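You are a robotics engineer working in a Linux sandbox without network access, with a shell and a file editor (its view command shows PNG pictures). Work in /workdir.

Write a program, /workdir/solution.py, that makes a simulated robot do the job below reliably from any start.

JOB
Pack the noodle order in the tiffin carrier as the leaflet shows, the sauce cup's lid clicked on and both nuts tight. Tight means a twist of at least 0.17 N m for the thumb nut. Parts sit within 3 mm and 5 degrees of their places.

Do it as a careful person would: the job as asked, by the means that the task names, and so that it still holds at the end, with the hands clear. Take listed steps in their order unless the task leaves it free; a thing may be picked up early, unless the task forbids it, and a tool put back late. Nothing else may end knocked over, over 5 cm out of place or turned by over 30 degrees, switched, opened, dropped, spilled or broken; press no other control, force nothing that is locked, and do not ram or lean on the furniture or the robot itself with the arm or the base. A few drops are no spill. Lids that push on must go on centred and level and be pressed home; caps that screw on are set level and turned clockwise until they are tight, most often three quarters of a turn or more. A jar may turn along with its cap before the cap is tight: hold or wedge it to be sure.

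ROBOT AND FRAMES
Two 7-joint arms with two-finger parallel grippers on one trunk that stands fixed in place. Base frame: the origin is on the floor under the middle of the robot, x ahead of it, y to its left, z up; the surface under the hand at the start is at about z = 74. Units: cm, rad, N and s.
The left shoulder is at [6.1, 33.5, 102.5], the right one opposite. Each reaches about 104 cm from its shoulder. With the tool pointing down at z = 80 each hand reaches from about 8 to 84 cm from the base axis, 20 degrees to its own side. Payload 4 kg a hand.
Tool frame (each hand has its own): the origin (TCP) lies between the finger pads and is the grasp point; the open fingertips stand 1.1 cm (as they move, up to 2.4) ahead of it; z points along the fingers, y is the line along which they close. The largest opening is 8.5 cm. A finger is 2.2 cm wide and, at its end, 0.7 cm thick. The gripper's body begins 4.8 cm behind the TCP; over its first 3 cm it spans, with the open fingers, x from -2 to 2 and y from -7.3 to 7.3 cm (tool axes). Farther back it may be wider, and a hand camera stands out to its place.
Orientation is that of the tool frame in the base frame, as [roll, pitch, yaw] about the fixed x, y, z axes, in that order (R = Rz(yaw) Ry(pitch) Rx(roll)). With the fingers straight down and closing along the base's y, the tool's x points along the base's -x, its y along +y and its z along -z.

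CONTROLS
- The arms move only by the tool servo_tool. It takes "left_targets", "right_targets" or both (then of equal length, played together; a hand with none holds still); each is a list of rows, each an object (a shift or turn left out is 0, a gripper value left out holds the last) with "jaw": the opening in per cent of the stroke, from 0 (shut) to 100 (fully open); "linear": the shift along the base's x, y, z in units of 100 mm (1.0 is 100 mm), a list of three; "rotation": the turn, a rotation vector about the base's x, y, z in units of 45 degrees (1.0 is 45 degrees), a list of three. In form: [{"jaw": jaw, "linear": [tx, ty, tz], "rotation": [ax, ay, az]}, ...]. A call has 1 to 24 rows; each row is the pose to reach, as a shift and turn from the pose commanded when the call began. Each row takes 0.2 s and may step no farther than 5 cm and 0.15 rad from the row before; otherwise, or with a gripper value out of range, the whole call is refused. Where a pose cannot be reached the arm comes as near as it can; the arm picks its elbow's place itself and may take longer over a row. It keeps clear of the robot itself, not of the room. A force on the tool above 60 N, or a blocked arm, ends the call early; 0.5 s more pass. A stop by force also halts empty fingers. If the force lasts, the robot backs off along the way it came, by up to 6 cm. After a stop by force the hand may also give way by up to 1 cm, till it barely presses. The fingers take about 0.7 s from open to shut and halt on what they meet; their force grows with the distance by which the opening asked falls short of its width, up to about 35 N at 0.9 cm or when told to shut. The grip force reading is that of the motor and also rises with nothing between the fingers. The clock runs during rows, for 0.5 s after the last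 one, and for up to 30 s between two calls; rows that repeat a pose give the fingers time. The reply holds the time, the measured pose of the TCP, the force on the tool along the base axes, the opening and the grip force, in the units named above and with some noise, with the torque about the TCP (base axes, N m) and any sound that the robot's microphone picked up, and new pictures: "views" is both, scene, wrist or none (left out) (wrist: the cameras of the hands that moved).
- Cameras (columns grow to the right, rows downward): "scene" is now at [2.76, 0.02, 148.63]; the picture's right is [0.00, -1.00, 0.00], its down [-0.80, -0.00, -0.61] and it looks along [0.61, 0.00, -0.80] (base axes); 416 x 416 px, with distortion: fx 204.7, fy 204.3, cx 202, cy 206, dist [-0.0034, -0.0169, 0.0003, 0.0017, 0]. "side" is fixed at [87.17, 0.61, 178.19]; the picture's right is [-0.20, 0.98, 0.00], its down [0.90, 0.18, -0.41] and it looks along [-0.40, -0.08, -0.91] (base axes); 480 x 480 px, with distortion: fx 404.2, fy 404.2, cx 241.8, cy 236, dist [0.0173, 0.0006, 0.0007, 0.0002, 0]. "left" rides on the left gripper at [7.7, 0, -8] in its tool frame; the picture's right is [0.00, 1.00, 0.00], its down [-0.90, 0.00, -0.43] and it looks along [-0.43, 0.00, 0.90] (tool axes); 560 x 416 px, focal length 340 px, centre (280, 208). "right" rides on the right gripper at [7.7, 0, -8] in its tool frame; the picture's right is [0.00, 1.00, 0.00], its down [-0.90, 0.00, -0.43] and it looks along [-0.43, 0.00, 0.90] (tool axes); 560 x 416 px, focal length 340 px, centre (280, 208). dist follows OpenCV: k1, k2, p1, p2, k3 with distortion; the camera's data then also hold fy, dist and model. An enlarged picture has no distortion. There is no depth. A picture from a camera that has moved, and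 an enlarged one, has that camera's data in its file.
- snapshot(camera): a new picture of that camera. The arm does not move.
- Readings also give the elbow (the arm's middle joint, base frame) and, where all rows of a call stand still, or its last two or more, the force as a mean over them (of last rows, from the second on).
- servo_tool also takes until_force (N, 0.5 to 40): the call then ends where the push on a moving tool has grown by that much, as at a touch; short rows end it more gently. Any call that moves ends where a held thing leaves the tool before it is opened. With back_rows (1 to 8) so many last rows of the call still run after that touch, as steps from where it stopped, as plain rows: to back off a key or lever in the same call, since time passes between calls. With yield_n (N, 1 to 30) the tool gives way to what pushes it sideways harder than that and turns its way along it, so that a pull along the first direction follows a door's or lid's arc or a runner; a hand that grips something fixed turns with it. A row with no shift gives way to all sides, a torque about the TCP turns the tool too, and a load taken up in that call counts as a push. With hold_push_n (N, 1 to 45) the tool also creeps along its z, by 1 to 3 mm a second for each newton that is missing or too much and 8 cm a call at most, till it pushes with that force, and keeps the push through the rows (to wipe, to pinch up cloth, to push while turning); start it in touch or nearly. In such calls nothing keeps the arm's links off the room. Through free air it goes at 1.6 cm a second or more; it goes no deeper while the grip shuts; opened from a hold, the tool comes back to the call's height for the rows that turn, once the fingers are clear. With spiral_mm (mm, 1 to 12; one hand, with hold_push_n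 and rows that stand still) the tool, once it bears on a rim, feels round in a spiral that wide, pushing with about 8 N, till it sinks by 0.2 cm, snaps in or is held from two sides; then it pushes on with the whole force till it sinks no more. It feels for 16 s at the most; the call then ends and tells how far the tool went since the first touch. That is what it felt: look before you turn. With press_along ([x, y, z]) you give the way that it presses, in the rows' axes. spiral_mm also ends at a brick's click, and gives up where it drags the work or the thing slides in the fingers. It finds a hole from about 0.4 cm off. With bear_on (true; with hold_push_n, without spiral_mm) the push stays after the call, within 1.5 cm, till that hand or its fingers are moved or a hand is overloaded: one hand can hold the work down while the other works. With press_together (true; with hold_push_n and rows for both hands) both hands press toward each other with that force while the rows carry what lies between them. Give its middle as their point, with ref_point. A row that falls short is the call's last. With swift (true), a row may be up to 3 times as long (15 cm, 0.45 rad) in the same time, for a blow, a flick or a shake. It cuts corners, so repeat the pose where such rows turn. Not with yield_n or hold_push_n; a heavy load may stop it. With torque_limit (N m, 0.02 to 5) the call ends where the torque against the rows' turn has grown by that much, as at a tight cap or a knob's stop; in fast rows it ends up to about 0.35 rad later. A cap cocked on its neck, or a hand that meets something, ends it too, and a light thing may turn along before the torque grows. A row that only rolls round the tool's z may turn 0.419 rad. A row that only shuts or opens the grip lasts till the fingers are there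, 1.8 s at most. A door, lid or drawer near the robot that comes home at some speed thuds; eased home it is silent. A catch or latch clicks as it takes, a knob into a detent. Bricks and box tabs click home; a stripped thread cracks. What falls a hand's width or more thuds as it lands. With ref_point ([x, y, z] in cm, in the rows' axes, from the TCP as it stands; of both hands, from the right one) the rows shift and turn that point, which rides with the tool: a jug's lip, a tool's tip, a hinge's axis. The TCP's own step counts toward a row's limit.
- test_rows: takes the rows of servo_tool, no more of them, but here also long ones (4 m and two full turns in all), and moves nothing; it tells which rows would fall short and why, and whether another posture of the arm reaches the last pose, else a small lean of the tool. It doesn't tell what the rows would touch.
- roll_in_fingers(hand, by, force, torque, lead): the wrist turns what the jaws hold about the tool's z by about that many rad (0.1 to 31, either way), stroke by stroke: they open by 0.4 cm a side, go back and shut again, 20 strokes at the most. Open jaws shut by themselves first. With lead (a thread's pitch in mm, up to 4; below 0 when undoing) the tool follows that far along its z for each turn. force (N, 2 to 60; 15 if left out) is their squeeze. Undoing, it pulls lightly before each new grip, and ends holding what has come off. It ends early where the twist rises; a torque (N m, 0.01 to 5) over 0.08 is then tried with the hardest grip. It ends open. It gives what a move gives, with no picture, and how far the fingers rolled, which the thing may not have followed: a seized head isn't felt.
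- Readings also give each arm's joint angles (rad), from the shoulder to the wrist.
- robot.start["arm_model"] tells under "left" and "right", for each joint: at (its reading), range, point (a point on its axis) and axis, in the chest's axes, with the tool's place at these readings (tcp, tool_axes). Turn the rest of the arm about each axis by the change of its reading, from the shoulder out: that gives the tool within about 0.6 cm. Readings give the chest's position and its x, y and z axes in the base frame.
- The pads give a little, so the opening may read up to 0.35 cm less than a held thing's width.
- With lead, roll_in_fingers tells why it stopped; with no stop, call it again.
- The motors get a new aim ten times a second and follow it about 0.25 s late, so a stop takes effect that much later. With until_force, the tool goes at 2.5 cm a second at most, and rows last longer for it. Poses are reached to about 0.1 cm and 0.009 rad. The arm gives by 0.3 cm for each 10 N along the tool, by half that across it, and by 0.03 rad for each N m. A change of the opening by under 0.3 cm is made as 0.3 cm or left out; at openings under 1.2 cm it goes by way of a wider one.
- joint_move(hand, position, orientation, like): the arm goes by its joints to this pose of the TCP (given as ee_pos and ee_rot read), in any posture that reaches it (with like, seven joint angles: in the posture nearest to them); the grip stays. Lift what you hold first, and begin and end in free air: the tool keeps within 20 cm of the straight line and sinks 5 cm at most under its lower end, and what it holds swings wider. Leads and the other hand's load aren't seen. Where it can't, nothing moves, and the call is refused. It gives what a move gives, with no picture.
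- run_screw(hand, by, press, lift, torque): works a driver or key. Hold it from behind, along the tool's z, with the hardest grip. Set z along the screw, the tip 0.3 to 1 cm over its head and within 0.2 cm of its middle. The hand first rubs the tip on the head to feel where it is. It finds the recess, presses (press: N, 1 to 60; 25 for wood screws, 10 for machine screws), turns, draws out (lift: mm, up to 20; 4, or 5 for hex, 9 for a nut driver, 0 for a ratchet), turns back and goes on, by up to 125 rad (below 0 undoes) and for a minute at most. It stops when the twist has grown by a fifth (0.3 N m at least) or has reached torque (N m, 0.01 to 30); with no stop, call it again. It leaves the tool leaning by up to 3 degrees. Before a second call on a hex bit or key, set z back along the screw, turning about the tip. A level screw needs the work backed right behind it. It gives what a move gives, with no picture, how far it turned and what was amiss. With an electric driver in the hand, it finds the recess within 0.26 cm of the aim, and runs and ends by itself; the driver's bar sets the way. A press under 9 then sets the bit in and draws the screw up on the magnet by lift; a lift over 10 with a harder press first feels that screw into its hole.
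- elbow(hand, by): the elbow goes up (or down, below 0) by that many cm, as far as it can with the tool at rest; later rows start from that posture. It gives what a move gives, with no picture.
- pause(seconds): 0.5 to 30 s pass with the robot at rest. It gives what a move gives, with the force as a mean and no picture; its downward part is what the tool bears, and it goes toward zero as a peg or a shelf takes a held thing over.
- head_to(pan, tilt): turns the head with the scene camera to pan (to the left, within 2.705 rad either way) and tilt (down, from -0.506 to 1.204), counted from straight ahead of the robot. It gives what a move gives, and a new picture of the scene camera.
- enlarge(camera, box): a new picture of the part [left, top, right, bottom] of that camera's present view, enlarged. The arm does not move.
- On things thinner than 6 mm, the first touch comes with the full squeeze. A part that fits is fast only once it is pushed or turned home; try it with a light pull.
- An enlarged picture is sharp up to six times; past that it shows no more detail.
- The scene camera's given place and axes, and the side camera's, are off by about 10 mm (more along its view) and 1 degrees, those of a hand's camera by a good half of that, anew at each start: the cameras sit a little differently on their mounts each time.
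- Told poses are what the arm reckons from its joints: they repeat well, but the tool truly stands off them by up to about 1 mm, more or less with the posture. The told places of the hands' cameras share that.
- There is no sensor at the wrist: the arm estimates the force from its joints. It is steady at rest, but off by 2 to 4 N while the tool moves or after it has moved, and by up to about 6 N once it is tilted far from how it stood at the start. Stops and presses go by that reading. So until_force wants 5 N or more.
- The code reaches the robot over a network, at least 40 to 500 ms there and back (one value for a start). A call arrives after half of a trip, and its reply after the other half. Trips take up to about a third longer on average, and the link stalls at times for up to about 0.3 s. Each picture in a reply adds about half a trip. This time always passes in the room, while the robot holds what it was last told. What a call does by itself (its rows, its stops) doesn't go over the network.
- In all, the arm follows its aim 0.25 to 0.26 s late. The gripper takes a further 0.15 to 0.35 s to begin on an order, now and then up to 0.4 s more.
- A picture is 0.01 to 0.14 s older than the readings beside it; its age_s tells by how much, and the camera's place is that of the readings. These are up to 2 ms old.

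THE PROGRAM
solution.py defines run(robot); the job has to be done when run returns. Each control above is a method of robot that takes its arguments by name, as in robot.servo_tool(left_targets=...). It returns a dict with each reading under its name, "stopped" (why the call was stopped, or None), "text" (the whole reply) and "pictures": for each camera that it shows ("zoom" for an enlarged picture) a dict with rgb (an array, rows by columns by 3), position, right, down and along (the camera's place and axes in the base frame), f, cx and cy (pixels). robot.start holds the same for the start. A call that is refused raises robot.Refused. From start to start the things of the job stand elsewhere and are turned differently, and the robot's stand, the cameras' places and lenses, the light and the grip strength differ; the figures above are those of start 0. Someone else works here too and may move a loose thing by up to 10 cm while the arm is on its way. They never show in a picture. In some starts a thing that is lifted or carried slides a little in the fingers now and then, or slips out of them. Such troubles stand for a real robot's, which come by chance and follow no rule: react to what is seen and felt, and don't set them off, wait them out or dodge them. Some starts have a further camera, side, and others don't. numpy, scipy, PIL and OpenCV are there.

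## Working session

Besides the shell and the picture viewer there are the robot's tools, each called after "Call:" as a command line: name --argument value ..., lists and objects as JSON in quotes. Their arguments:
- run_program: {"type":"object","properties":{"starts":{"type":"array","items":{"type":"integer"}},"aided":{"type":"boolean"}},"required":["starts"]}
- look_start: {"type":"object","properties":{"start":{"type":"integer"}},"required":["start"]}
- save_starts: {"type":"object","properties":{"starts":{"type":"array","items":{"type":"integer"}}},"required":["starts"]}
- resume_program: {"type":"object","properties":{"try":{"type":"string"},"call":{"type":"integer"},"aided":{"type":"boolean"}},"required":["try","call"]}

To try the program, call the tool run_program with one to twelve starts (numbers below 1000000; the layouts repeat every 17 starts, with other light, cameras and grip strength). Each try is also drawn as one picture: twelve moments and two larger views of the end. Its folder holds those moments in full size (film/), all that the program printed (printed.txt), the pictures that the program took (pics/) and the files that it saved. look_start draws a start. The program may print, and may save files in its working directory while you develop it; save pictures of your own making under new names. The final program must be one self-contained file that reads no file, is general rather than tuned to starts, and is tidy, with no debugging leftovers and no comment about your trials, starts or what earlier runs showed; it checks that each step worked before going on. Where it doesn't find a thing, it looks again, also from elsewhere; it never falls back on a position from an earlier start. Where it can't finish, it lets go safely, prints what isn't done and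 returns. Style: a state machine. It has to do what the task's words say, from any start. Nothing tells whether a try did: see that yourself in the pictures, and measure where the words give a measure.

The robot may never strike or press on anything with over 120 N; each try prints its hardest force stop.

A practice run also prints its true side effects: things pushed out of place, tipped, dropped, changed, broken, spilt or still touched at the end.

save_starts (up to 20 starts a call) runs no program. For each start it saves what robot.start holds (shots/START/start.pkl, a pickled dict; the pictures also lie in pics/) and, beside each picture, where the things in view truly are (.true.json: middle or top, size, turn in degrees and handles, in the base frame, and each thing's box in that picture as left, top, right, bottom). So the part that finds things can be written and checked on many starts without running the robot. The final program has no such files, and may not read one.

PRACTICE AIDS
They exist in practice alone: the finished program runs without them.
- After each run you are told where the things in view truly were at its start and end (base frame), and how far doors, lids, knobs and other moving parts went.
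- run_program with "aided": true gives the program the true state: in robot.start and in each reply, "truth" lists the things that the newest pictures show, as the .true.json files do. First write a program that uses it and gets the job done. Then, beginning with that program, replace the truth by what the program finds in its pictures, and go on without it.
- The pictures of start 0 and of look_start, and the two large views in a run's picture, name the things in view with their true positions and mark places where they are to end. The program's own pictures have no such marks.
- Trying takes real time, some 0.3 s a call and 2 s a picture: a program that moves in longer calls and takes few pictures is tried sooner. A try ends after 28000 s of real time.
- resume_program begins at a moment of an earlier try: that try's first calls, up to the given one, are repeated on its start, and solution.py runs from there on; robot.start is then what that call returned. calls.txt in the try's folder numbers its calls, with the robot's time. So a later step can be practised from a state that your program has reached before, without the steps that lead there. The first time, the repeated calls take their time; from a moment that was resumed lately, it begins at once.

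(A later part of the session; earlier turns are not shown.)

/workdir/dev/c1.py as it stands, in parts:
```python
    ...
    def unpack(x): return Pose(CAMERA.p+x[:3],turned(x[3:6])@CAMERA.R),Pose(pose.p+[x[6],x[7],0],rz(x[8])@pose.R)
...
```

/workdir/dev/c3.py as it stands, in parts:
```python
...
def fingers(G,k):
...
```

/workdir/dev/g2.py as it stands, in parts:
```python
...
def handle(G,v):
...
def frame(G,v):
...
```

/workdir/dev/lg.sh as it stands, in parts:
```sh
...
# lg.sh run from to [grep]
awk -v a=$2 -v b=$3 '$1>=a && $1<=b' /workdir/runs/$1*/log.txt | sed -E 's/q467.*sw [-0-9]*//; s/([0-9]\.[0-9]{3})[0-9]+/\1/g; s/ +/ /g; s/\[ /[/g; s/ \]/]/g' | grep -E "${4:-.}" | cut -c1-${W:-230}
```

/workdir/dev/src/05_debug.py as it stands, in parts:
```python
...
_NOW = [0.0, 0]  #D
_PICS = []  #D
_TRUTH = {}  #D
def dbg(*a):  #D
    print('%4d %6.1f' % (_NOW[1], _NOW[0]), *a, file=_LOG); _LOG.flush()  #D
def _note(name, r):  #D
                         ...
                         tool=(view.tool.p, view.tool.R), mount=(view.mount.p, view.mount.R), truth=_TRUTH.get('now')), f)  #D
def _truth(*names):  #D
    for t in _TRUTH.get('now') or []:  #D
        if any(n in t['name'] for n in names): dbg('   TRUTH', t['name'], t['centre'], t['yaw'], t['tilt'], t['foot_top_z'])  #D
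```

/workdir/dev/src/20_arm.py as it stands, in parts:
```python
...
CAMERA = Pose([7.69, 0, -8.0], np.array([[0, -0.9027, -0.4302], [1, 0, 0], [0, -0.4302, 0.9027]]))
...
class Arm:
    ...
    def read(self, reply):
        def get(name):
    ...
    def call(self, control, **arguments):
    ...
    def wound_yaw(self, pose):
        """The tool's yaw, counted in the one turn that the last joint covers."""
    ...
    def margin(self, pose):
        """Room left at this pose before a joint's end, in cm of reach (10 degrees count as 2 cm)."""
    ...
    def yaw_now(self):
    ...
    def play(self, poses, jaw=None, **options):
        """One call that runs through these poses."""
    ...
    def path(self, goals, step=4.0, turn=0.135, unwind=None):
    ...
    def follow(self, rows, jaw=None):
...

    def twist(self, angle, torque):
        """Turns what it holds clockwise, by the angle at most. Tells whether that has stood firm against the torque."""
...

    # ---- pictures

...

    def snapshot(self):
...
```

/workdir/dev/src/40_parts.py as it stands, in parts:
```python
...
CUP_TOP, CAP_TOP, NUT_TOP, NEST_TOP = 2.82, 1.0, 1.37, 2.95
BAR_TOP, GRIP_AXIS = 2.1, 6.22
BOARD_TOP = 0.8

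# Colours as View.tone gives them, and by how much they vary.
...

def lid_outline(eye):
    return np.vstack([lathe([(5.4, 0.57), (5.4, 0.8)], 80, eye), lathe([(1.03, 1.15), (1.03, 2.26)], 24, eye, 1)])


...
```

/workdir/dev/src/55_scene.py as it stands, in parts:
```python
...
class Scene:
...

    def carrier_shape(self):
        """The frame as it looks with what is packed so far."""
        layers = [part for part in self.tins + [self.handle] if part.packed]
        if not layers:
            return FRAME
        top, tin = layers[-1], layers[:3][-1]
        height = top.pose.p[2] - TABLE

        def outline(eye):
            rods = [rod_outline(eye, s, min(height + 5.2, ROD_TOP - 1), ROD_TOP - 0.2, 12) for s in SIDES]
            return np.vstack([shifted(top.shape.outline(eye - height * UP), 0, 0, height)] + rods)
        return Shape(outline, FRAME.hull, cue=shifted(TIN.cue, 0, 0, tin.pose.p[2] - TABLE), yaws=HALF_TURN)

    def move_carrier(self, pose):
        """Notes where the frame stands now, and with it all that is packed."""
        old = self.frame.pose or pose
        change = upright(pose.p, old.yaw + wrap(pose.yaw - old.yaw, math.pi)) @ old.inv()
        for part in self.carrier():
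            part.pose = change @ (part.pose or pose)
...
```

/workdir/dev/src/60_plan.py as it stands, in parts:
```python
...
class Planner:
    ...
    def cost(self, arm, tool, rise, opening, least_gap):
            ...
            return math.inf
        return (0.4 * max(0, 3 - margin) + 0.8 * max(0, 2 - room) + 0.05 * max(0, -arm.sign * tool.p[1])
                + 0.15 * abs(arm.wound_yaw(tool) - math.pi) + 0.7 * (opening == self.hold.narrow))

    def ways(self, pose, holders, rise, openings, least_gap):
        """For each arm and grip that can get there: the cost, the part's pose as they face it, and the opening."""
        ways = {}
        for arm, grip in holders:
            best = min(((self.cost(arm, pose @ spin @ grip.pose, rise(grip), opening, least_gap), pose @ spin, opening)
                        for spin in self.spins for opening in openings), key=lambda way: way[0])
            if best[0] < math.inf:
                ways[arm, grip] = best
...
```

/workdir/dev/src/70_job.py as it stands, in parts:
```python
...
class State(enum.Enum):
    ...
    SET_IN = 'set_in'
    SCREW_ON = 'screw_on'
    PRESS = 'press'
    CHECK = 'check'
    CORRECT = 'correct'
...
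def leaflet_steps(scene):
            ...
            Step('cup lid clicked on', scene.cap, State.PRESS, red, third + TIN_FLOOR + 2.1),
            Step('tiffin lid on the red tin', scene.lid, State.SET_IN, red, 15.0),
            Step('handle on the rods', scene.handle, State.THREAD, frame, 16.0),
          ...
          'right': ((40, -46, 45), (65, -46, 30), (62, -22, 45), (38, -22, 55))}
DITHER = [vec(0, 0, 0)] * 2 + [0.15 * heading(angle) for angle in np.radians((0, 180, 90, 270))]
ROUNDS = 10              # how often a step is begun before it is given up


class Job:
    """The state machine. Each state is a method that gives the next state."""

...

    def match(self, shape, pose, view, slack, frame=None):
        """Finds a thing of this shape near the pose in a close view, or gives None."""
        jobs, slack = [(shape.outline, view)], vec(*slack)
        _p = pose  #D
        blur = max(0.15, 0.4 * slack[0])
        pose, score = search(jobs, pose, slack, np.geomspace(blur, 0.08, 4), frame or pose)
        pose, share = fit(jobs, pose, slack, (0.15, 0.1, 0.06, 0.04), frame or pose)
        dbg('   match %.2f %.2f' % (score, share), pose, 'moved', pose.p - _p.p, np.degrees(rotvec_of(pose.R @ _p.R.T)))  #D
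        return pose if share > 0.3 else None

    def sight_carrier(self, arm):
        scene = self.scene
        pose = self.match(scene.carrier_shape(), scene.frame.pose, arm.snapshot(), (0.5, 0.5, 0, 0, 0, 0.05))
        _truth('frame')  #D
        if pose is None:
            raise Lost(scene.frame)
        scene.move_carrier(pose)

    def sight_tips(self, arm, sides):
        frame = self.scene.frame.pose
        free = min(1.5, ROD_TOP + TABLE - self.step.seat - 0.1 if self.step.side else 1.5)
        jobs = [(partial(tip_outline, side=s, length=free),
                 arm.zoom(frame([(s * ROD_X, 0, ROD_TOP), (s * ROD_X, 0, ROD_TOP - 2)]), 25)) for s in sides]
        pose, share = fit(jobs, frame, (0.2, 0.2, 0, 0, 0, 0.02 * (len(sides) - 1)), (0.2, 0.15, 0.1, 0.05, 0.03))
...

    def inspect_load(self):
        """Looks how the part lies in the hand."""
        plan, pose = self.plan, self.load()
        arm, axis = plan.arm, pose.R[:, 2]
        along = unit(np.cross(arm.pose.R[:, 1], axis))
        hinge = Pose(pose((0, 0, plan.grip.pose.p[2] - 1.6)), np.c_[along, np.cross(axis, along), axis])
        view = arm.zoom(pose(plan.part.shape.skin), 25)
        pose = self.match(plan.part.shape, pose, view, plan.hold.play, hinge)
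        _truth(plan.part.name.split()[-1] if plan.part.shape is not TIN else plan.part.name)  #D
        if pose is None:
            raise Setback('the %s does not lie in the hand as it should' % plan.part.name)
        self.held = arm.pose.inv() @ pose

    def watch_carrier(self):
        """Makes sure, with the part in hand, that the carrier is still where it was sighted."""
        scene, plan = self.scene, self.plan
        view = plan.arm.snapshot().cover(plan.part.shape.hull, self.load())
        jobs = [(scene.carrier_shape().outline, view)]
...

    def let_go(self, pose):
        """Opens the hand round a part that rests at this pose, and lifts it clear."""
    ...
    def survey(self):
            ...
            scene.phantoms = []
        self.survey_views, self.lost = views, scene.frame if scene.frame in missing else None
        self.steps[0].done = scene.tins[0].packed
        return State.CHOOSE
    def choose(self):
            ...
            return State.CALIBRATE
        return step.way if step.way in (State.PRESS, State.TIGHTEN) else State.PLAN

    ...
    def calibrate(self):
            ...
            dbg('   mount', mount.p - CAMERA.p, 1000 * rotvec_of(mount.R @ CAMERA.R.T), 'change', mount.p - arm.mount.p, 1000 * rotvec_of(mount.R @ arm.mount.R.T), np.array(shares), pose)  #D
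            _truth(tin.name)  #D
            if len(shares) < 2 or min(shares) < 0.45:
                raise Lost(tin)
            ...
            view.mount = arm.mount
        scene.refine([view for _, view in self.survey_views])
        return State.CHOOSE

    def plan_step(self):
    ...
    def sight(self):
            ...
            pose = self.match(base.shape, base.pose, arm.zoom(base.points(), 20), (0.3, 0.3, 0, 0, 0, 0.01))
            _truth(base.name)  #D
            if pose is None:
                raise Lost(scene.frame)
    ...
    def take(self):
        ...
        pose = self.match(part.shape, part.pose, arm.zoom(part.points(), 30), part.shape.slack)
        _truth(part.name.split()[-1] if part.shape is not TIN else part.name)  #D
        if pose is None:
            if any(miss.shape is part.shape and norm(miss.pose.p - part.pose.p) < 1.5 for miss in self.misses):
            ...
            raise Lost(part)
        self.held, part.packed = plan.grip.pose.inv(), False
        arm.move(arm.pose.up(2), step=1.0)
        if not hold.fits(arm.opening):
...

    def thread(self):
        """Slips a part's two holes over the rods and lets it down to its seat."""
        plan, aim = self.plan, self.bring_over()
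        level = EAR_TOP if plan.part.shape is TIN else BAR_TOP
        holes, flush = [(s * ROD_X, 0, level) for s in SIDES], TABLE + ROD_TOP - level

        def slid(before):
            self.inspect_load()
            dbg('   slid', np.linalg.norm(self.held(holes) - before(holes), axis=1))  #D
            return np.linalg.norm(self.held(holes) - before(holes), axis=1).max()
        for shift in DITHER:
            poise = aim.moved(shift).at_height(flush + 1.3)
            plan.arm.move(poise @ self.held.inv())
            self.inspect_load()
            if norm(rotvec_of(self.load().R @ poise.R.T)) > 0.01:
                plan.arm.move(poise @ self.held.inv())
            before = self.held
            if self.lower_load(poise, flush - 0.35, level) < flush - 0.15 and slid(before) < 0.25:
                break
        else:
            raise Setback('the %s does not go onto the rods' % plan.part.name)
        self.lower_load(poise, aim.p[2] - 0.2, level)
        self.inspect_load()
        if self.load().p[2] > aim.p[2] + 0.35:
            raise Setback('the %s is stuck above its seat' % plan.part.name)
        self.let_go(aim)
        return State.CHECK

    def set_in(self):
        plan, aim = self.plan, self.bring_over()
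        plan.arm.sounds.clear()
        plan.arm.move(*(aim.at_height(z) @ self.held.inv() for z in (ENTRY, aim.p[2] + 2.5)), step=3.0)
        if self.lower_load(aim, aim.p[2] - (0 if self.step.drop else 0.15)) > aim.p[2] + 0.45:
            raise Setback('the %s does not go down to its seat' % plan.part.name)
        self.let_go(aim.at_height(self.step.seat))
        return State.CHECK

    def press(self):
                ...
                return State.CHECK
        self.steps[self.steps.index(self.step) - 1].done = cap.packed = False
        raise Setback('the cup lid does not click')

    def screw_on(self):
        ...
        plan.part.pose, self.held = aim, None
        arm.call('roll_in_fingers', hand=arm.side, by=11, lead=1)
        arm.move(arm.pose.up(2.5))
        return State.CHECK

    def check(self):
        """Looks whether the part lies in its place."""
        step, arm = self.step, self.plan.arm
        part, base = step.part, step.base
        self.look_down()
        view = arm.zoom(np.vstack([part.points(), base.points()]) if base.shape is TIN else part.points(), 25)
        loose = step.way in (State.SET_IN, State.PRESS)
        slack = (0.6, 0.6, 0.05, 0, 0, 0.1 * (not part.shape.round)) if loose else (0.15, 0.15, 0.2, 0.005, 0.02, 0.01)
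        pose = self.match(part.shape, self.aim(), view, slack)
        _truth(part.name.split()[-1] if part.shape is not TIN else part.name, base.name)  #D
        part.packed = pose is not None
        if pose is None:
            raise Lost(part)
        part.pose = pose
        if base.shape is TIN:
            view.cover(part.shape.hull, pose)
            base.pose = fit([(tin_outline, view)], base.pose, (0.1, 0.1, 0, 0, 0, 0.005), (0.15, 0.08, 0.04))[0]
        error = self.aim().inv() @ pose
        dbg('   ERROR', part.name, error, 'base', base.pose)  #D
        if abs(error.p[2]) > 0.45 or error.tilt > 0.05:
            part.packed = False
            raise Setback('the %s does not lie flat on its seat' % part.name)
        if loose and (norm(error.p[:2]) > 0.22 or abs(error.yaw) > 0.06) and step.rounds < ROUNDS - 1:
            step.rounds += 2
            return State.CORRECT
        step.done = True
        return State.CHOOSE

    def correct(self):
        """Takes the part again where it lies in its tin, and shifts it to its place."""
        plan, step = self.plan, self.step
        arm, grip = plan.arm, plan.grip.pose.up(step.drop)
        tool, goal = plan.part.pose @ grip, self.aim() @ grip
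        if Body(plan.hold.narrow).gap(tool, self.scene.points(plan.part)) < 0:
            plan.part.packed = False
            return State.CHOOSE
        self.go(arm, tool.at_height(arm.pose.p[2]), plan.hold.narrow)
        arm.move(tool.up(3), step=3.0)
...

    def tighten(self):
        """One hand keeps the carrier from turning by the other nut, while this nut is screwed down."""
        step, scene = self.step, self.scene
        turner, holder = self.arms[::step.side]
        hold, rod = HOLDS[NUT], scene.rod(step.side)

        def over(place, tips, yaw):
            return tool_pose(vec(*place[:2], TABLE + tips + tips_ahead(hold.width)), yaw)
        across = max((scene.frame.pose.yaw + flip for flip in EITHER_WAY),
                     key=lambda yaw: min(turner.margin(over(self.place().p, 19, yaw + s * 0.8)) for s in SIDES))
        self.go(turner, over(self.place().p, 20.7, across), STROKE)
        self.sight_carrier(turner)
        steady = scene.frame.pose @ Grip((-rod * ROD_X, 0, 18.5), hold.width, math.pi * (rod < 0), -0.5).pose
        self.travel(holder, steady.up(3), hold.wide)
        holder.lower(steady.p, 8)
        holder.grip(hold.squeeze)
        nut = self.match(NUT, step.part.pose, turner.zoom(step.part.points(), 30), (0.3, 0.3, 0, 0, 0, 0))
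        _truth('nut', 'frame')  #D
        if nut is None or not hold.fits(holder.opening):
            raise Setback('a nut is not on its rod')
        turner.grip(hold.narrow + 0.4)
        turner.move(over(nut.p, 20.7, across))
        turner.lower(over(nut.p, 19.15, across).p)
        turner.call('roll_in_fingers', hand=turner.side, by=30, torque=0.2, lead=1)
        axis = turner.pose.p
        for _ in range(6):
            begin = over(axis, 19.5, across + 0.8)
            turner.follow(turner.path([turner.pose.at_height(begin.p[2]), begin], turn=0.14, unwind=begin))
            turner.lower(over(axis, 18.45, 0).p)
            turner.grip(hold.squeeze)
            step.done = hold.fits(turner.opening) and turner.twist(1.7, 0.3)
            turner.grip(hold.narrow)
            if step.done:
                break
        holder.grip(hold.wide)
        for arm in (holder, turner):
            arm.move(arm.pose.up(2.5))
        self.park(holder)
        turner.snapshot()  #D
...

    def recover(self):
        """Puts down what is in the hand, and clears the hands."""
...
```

```bash
cd /workdir/dev/src; cat > /tmp/sub.py <<'E'
import os
os.chdir('/workdir/dev/src')
def sub(f,a,b,n=1):
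    s=open(f).read(); assert s.count(a)>=1,(f,a); assert n!=1 or s.count(a)==1,(f,a,s.count(a)); open(f,'w').write(s.replace(a,b))
def between(f,a,b,new):
    s=open(f).read(); i=s.index(a); j=s.index(b,i+len(a)); open(f,'w').write(s[:i]+new+s[j:])
E
python3 - <<'E'
import sys; sys.path.insert(0,'/tmp')
from sub import *
sub('05_debug.py',"print('%4d %6.1f' % (_NOW[1], _NOW[0]), *a, file=_LOG)","print('%4d %6.1f' % (_NOW[1], _NOW[0]), *a, *(['wall %d' % (_time.time() - _T0)] if a[0] == '==' else []), file=_LOG)")
sub('05_debug.py',"_PICS = []  #D","_T0 = _time.time()  #D")
sub('05_debug.py',"if any(n in t['name'] for n in names): dbg","if t['name'] in names and norm(vec(*t['centre']) - near) < 14: dbg")
sub('05_debug.py',"def _truth(*names):  #D","""_NAMES = {'frame': 'tiffin frame', 'skewer': 'meatball skewer', 'sauce cup': 'chilli sauce cup', 'handle': 'carrying handle', 'first nut': 'thumb nut', 'second nut': 'thumb nut'}  #D
def _truth(part, pose=None):  #D
    names, near = [_NAMES.get(part.name, part.name)], (pose or part.pose).p  #D""")

f='55_scene.py'
between(f,'    def carrier_shape(self):','    def move_carrier','''    def carrier_shape(self):
        """The frame as it looks with what is packed so far."""
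        tins = [tin for tin in self.tins if tin.packed]
        if not tins:
            return FRAME
        height = BASE_TOP + TIN_PITCH * (len(tins) - 1)
        layers = [(partial(rod_outline, side=s, low=height + TIN_TOP, high=ROD_TOP - 0.2, count=12), (0, 0, 0))
                  for s in SIDES] + [(ear_outline, (0, 0, height))]
        if self.handle.packed:
            layers = [(handle_outline, (0, 0, HANDLE_SEAT))]
            layers += [(nut_outline, self.frame.pose.inv()(nut.pose.p)) for nut in self.nuts if nut.packed]
        layers.append((lid_rim_outline, (0, 0, LID_SEAT)) if self.lid.packed else (rim_outline, (0, 0, height)))

        def outline(eye):
            return np.vstack([shifted(layer(eye - place), *place) for layer, place in layers])
        return Shape(outline, FRAME.hull, cue=shifted(TIN.cue, 0, 0, height), yaws=HALF_TURN)

''')
f='40_parts.py'
sub(f,'''def lid_outline(eye):
    return np.vstack([lathe([(5.4, 0.57), (5.4, 0.8)], 80, eye), lathe([(1.03, 1.15), (1.03, 2.26)], 24, eye, 1)])
''','''def lid_rim_outline(eye):
    return lathe([(5.4, 0.57), (5.4, 0.8)], 80, eye)


def lid_outline(eye):
    return np.vstack([lid_rim_outline(eye), lathe([(1.03, 1.15), (1.03, 2.26)], 24, eye, 1)])
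''')
sub(f,"BAR_TOP, GRIP_AXIS = 2.1, 6.22\n","BAR_TOP, GRIP_AXIS = 2.1, 6.22\nLID_SEAT, HANDLE_SEAT, NUT_SEAT = 15.0, 15.95, 18.05\n")

f='60_plan.py'
sub(f,'''        return (0.4 * max(0, 3 - margin) + 0.8 * max(0, 2 - room) + 0.05 * max(0, -arm.sign * tool.p[1])
                + 0.15 * abs(arm.wound_yaw(tool) - math.pi) + 0.7 * (opening == self.hold.narrow))
''','''        return (0.4 * max(0, 3 - margin) + 0.8 * max(0, 2 - room) + 0.05 * max(0, -arm.sign * tool.p[1])
                + 0.15 * abs(arm.wound_yaw(tool) - math.pi) + 0.7 * (opening == self.hold.narrow)
                + 3 * self.hidden(tool.up(rise)(CAMERA.p), tool.p))

    def hidden(self, eye, target):
        """How much of the view from the eye to the target is blocked, from 0 to 1."""
        along = (self.points - eye) @ (target - eye) / norm(target - eye) ** 2
        apart = np.linalg.norm(self.points - eye - along[:, None] * (target - eye), axis=1)
        return min(1.0, np.sum((along > 0) & (along < 0.8) & (apart < 0.8 + 1.7 * along)) / 8)
''')

f='20_arm.py'
between(f,'    def twist(self','    # ---- pictures','''    def roll(self, angle):
        """Screws on what is between the fingers, gently. Tells whether that has come to a stop."""
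        return 'stopped:' in self.call('roll_in_fingers', hand=self.side, by=angle, lead=0.7)['text']

    def twist(self, angle, torque, stops):
        """Turns what it holds clockwise, by the angle at most. Counts down the stops at which it stands the torque."""
        end = self.yaw_now() - angle
        while stops and self.yaw_now() > end + 0.1:
            turns = np.arange(0.05, self.yaw_now() - end, 0.06)[:24]
            reply = self.play([Pose(self.pose.p, rz(-turn) @ self.pose.R) for turn in turns], torque_limit=torque)
            if reply['stopped'] and 'torque grew' not in reply['stopped']:
                raise Setback('the %s arm was stopped: %s' % (self.side, reply['stopped']))
            stops -= bool(reply['stopped'])
        return stops

''')

f='70_job.py'
sub(f,"    SCREW_ON = 'screw_on'\n","    SCREW_ON = 'screw_on'\n    RUN_DOWN = 'run_down'\n")
between(f,"            Step('tiffin lid on the red tin'","\n\nHIGH","""            Step('tiffin lid on the red tin', scene.lid, State.SET_IN, red, LID_SEAT),
            Step('handle on the rods', scene.handle, State.THREAD, frame, HANDLE_SEAT),
            Step('nut on the left rod', scene.nuts[0], State.SCREW_ON, frame, NUT_SEAT + 0.4, 1),
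            Step('left nut run down', scene.nuts[0], State.RUN_DOWN, frame, NUT_SEAT, 1),
            Step('nut on the right rod', scene.nuts[1], State.SCREW_ON, frame, NUT_SEAT + 0.4, -1),
            Step('right nut run down', scene.nuts[1], State.RUN_DOWN, frame, NUT_SEAT, -1),
            Step('right nut tight', scene.nuts[1], State.TIGHTEN, frame, NUT_SEAT, -1),
            Step('left nut tight', scene.nuts[0], State.TIGHTEN, frame, NUT_SEAT, 1)]
""")
sub(f,"DITHER = [vec(0, 0, 0)] * 2 + [0.15 * heading(angle) for angle in np.radians((0, 180, 90, 270))]\n",
      "DITHER = [vec(0, 0, 0)] * 2 + [0.14 * heading(angle) for angle in np.radians((90, 270, 0, 180))]\n"
      "TIGHT = 0.25             # the torque, in N m, that a nut has to stand\n")
between(f,'    def match(self','    def sight_tips','''    def match(self, shape, pose, view, slack, frame=None):
        """Finds a thing of this shape near the pose in a close view, or gives None."""
        jobs, best, least = [(shape.outline, view)], None, 0.45
        for leeway in (vec(*slack), 3 * vec(*slack)):
            blurs = np.geomspace(max(0.15, 0.4 * leeway[0]), 0.08, 5)
            found = search(jobs, pose, leeway, blurs, frame or pose)[0]
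            found, share = fit(jobs, found, leeway, (0.15, 0.1, 0.06, 0.04), frame or found)
            dbg('   match %.2f' % share, found, 'moved', found.p - pose.p, np.degrees(rotvec_of(found.R @ pose.R.T)))  #D
            if share > least:
                best, least = found, share + 0.1
            if least > 0.85:
                break
        return best

    def sight_carrier(self, arm):
        scene = self.scene
        pose = self.match(scene.carrier_shape(), scene.frame.pose, arm.snapshot(), (0.4, 0.4, 0, 0, 0, 0.04))
        _truth(scene.frame, scene.frame.pose.up(9))  #D
        if pose is None:
            raise Lost(scene.frame)
        scene.move_carrier(pose)

''')
between(f,'    def inspect_load(self','    def watch_carrier','''    def inspect_load(self):
        """Looks how the part lies in the hand."""
        plan, before = self.plan, self.load()
        arm, axis = plan.arm, before.R[:, 2]
        along = unit(np.cross(arm.pose.R[:, 1], axis))
        hinge = Pose(before((0, 0, plan.grip.pose.p[2] - 1.6)), np.c_[along, np.cross(axis, along), axis])
        view = arm.zoom(before(plan.part.shape.skin), 35)
        pose = self.match(plan.part.shape, before, view, plan.hold.play, hinge)
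        _truth(plan.part, before)  #D
        if pose is None:
            raise Setback('the %s does not lie in the hand as it should' % plan.part.name)
        ray, shift = unit(before.p - view.camera.p), pose.p - before.p
        if norm(np.cross(ray, shift)) < 0.1 and norm(shift) < 0.35:      # one view tells little of the distance
            pose = pose.moved(-ray * (ray @ shift))
        self.held = arm.pose.inv() @ pose

''')
sub(f,"            _truth(tin.name)  #D\n","            _truth(tin)  #D\n")
sub(f,"            _truth(base.name)  #D\n","            _truth(base)  #D\n")
sub(f,"        _truth(part.name.split()[-1] if part.shape is not TIN else part.name)  #D\n","        _truth(part)  #D\n")
sub(f,"        scene.refine([view for _, view in self.survey_views])\n","        scene.refine([view for _, view in self.survey_views])\n        self.survey_views = []\n")
sub(f,"        self.survey_views, self.lost = views, scene.frame if scene.frame in missing else None\n",
      "        self.survey_views = [(arm, view) for arm, view in views if not arm.calibrated]\n        self.lost = scene.frame if scene.frame in missing else None\n")
sub(f,"return step.way if step.way in (State.PRESS, State.TIGHTEN) else State.PLAN","return step.way if step.way in (State.PRESS, State.RUN_DOWN, State.TIGHTEN) else State.PLAN")
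sub(f,'''        self.held, part.packed = plan.grip.pose.inv(), False
''','''        landing = (pose @ plan.grip.pose).inv()(arm.pose.p)
        self.held, part.packed = plan.grip.pose.inv().moved(-landing * vec(1, 0, 1)), False
''')
between(f,'    def thread(self','    def set_in(self','''    def thread(self):
        """Slips a part's two holes over the rods and lets it down to its seat."""
        plan, aim = self.plan, self.bring_over()
        level = EAR_TOP if plan.part.shape is TIN else BAR_TOP
        holes, flush = [(s * ROD_X, 0, level) for s in SIDES], TABLE + ROD_TOP - level

        def poise(pose):
            plan.arm.move(pose @ self.held.inv())
            self.inspect_load()
            if norm(rotvec_of(self.load().R @ pose.R.T)) > 0.01:
                plan.arm.move(pose @ self.held.inv())

        def sinks(pose, height, short):
            """Whether the part goes down to so much short of the height without sliding in the fingers."""
            before = self.held
            self.lower_load(pose, height, level)
            self.inspect_load()
            dbg('   slid', np.linalg.norm(self.held(holes) - before(holes), axis=1))  #D
            return self.load()(holes)[:, 2].max() - level < height + short and np.linalg.norm(self.held(holes) - before(holes), axis=1).max() < 0.3
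        for shift in DITHER:
            poise(aim.moved(shift).at_height(flush + 1.3))
            if sinks(aim.moved(shift), flush - 0.4, 0.3):
                break
        else:
            raise Setback('the %s does not go onto the rods' % plan.part.name)
        self.lower_load(aim.moved(shift / 2), min(flush - 0.4, aim.p[2] + 1.2), level)
        for shift in DITHER:
            self.lower_load(aim.moved(shift / 2), aim.p[2] - 0.15, level)
            self.inspect_load()
            if self.load()(holes)[:, 2].max() - level < aim.p[2] + 0.3:
                self.let_go(aim)
                return State.CHECK
            plan.arm.move(aim.at_height(min(flush - 0.3, aim.p[2] + 1.2)) @ self.held.inv(), step=0.4)
        raise Setback('the %s is stuck above its seat' % plan.part.name)

''')
sub(f,'''        self.steps[self.steps.index(self.step) - 1].done = cap.packed = False
        raise''','''        self.unpack(cap)
        raise''')
sub(f,'''        arm.call('roll_in_fingers', hand=arm.side, by=11, lead=1)
        arm.move(arm.pose.up(2.5))
        return State.CHECK
''','''        arm.roll(11)
        arm.move(arm.pose.up(2.5))
        return State.CHECK

    def run_down(self):
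        """Screws a nut down until it meets the handle."""
        arm, place = self.plan.arm, self.step.part.pose.p
        self.go(arm, over_nut(place, 20.7, yaw_and_lean(self.aim() @ self.plan.grip.pose)[0]), HOLDS[NUT].narrow + 0.3)
        for _ in range(4):
            if arm.lower(over_nut(place, 19.0).p) > 0.25:
                raise Setback('the fingers do not get round the nut')
            if arm.roll(16):
                break
            place = arm.pose.p
        arm.move(arm.pose.up(2.5))
        return State.CHECK
''')
between(f,'    def check(self','    def correct(self','''    def check(self):
        """Looks whether the part lies in its place."""
        step, arm = self.step, self.plan.arm
        part, base = step.part, step.base
        self.look_down()
        view = arm.zoom(np.vstack([part.points(), base.points()]) if base.shape is TIN else part.points(), 25)
        loose = step.way in (State.SET_IN, State.PRESS)
        slack = (0.6, 0.6, 0.05, 0, 0, 0.1 * (not part.shape.round)) if loose else (0.15, 0.15, 0.2, 0.005, 0.02, 0.01)
        pose = self.match(part.shape, self.aim(), view, slack)
        _truth(part)  #D
        if pose is None:
            self.unpack(part)
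            raise Lost(part)
        part.pose, part.packed = pose, True
        if base.shape is TIN:
            view.cover(part.shape.hull, pose)
            base.pose = fit([(tin_outline, view)], base.pose, (0.1, 0.1, 0, 0, 0, 0.005), (0.15, 0.08, 0.04))[0]
        error = self.aim().inv() @ pose
        dbg('   ERROR', part.name, error, 'base', base.pose)  #D
        _truth(base, base.pose.up(5))  #D
        if part.shape is not NUT and (abs(error.p[2]) > 0.45 or error.tilt > 0.05):
            self.unpack(part)
            raise Setback('the %s does not lie flat on its seat' % part.name)
        if step.way is State.RUN_DOWN and error.p[2] > 0.25:
            raise Setback('the nut is not down on the handle')
        if loose and (norm(error.p[:2]) > 0.16 or abs(error.yaw) > 0.05) and step.rounds < ROUNDS - 1:
            step.rounds += 2
            return State.CORRECT
        step.done = True
        return State.CHOOSE

''')
sub(f,'''            plan.part.packed = False
            return State.CHOOSE
        self.go(arm, tool''','''            self.unpack(plan.part)
            return State.CHOOSE
        self.go(arm, tool''')
between(f,'    def tighten(self','    def recover(self','''    def tighten(self):
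        """Twists a nut home. The other hand's open fingers stand round the other nut, so that the carrier can't turn."""
        step, scene = self.step, self.scene
        turner, holder = self.arms[::step.side]
        hold, rod, place = HOLDS[NUT], scene.rod(step.side), self.place().p
        across = max((scene.frame.pose.yaw + flip for flip in EITHER_WAY),
                     key=lambda yaw: min(turner.margin(over_nut(place, 19, yaw + s * 0.8)) for s in SIDES))
        self.go(turner, over_nut(place, 20.7, across), STROKE)
        self.sight_carrier(turner)
        nut = self.match(NUT, self.place(), turner.zoom(step.part.points(), 30), (0.2, 0.2, 0, 0, 0, 0))
        _truth(step.part)  #D
        if nut is None:
            raise Lost(scene.frame)
        fork = scene.frame.pose @ Grip((-rod * ROD_X, 0, NUT_SEAT + 0.45), hold.narrow, math.pi * (rod < 0), -0.5).pose
        self.travel(holder, fork.up(3), hold.narrow + 0.2)
        if holder.lower(fork.p) > 0.25:
            raise Setback('the fingers do not get round the other nut')
        place, stops = nut.p, 3
        for _ in range(5):
            begin = over_nut(place, 19.7, across + 0.8)
            turner.follow(turner.path([turner.pose.at_height(begin.p[2]), begin], unwind=begin), hold.narrow)
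            turner.lower(over_nut(place, NUT_SEAT + 0.4).p)
            turner.grip(hold.squeeze)
            if not hold.fits(turner.opening):
                raise Setback('the fingers have missed the nut')
            stops = turner.twist(1.6, TIGHT, stops)
            turner.grip(hold.narrow)
            place, step.done = turner.pose.p, not stops
            if step.done:
                break
        for arm in (turner, holder):
            arm.move(arm.pose.up(2.5))
        self.park(holder)
        turner.snapshot()  #D
        _truth(step.part), _truth(scene.frame, scene.frame.pose.up(9))  #D
        return State.CHOOSE

''')
sub(f,'''    def let_go(self, pose):''','''    def unpack(self, part):
        """Notes that all the steps of this part have to be done again."""
        part.packed = False
        for step in self.steps:
            step.done = step.done and step.part is not part

    def let_go(self, pose):''')
sub(f,'''class Job:
''','''def over_nut(place, tips, yaw=0.0):
    """The pose of a hand upright over a nut, with its fingertips so high above the table."""
    return tool_pose(vec(*place[:2], TABLE + tips + tips_ahead(HOLDS[NUT].width)), yaw)


class Job:
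''')
E
cd /workdir; python3 dev/build.py; python3 -m pyflakes solution.py 2>&1 | head; grep -h 'roll_' runs/02[0-4]*/log.txt | sed -E 's/.*sw [-0-9]* //' | cut -c1-200| sort | uniq -c | sort -rn | head -30
```

```text
python3.13: No module named pyflakes
```

```bash
cd /workdir; grep -h 'roll' runs/02[0-4]*/log.txt runs/02[0-4]*/printed.txt runs/01[89]*/log.txt 2>/dev/null | cut -c1-300 | tail -20; ls runs | tail -30 | head -14; grep -n 'HALF_TURN\|UP = ' solution.py | head -3
```

```text
   5  461.6 r roll_ [ 61.41 -12.07  95.85] yaw 85.2 lean [0.02 0.21] F [ 0.42 -1.04 -0.8 ] Tz -0.01 op 3.65 0.0 q467 1.05 1.42 -1.75 sw -26 fingers rolled: 6.301 | strokes: 3
   8  520.1 r roll_ [ 61.36 -12.11  95.75] yaw 82.6 lean [ 0.6  -0.29] F [ 2.27 -0.89  0.9 ] Tz -0.10 op 3.52 0.1 q467 1.07 1.37 -1.86 sw -18 fingers rolled: 12.601 | strokes: 5
   1  591.9 r roll_ [ 61.37 -12.16  95.58] yaw 123.0 lean [ 0.54 -0.1 ] F [ 0.51 -1.21 -0.03] Tz -0.04 op 3.52 0.0 q467 1.06 1.35 -1.25 sw -8 fingers rolled: 14.992 | strokes: 6
   4  627.0 r roll_ [ 61.36 -12.16  95.53] yaw 129.4 lean [0.51 0.01] F [ 1.   -0.3  -0.86] Tz -0.01 op 3.47 0.0 q467 1.06 1.35 -1.15 sw -7 fingers rolled: 3.752 | strokes: 5 | stopped: the twist at the wrist rose to the torque asked for
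013_start1
014_start1
015_start1
016_start1
017_start1
018_start1
019_start1
020_start1
021_start1
022_start1
023_start1
024_start1
025_start17
025_start18
39:UP = np.array([0.0, 0.0, 1.0])
923:HALF_TURN = np.arange(20) * math.pi / 20
925:              + [puck(0.3, 0, ROD_TOP, s * ROD_X) for s in SIDES], cue=ring((0, 0, 0.6), 5.58, 24), yaws=HALF_TURN)
```

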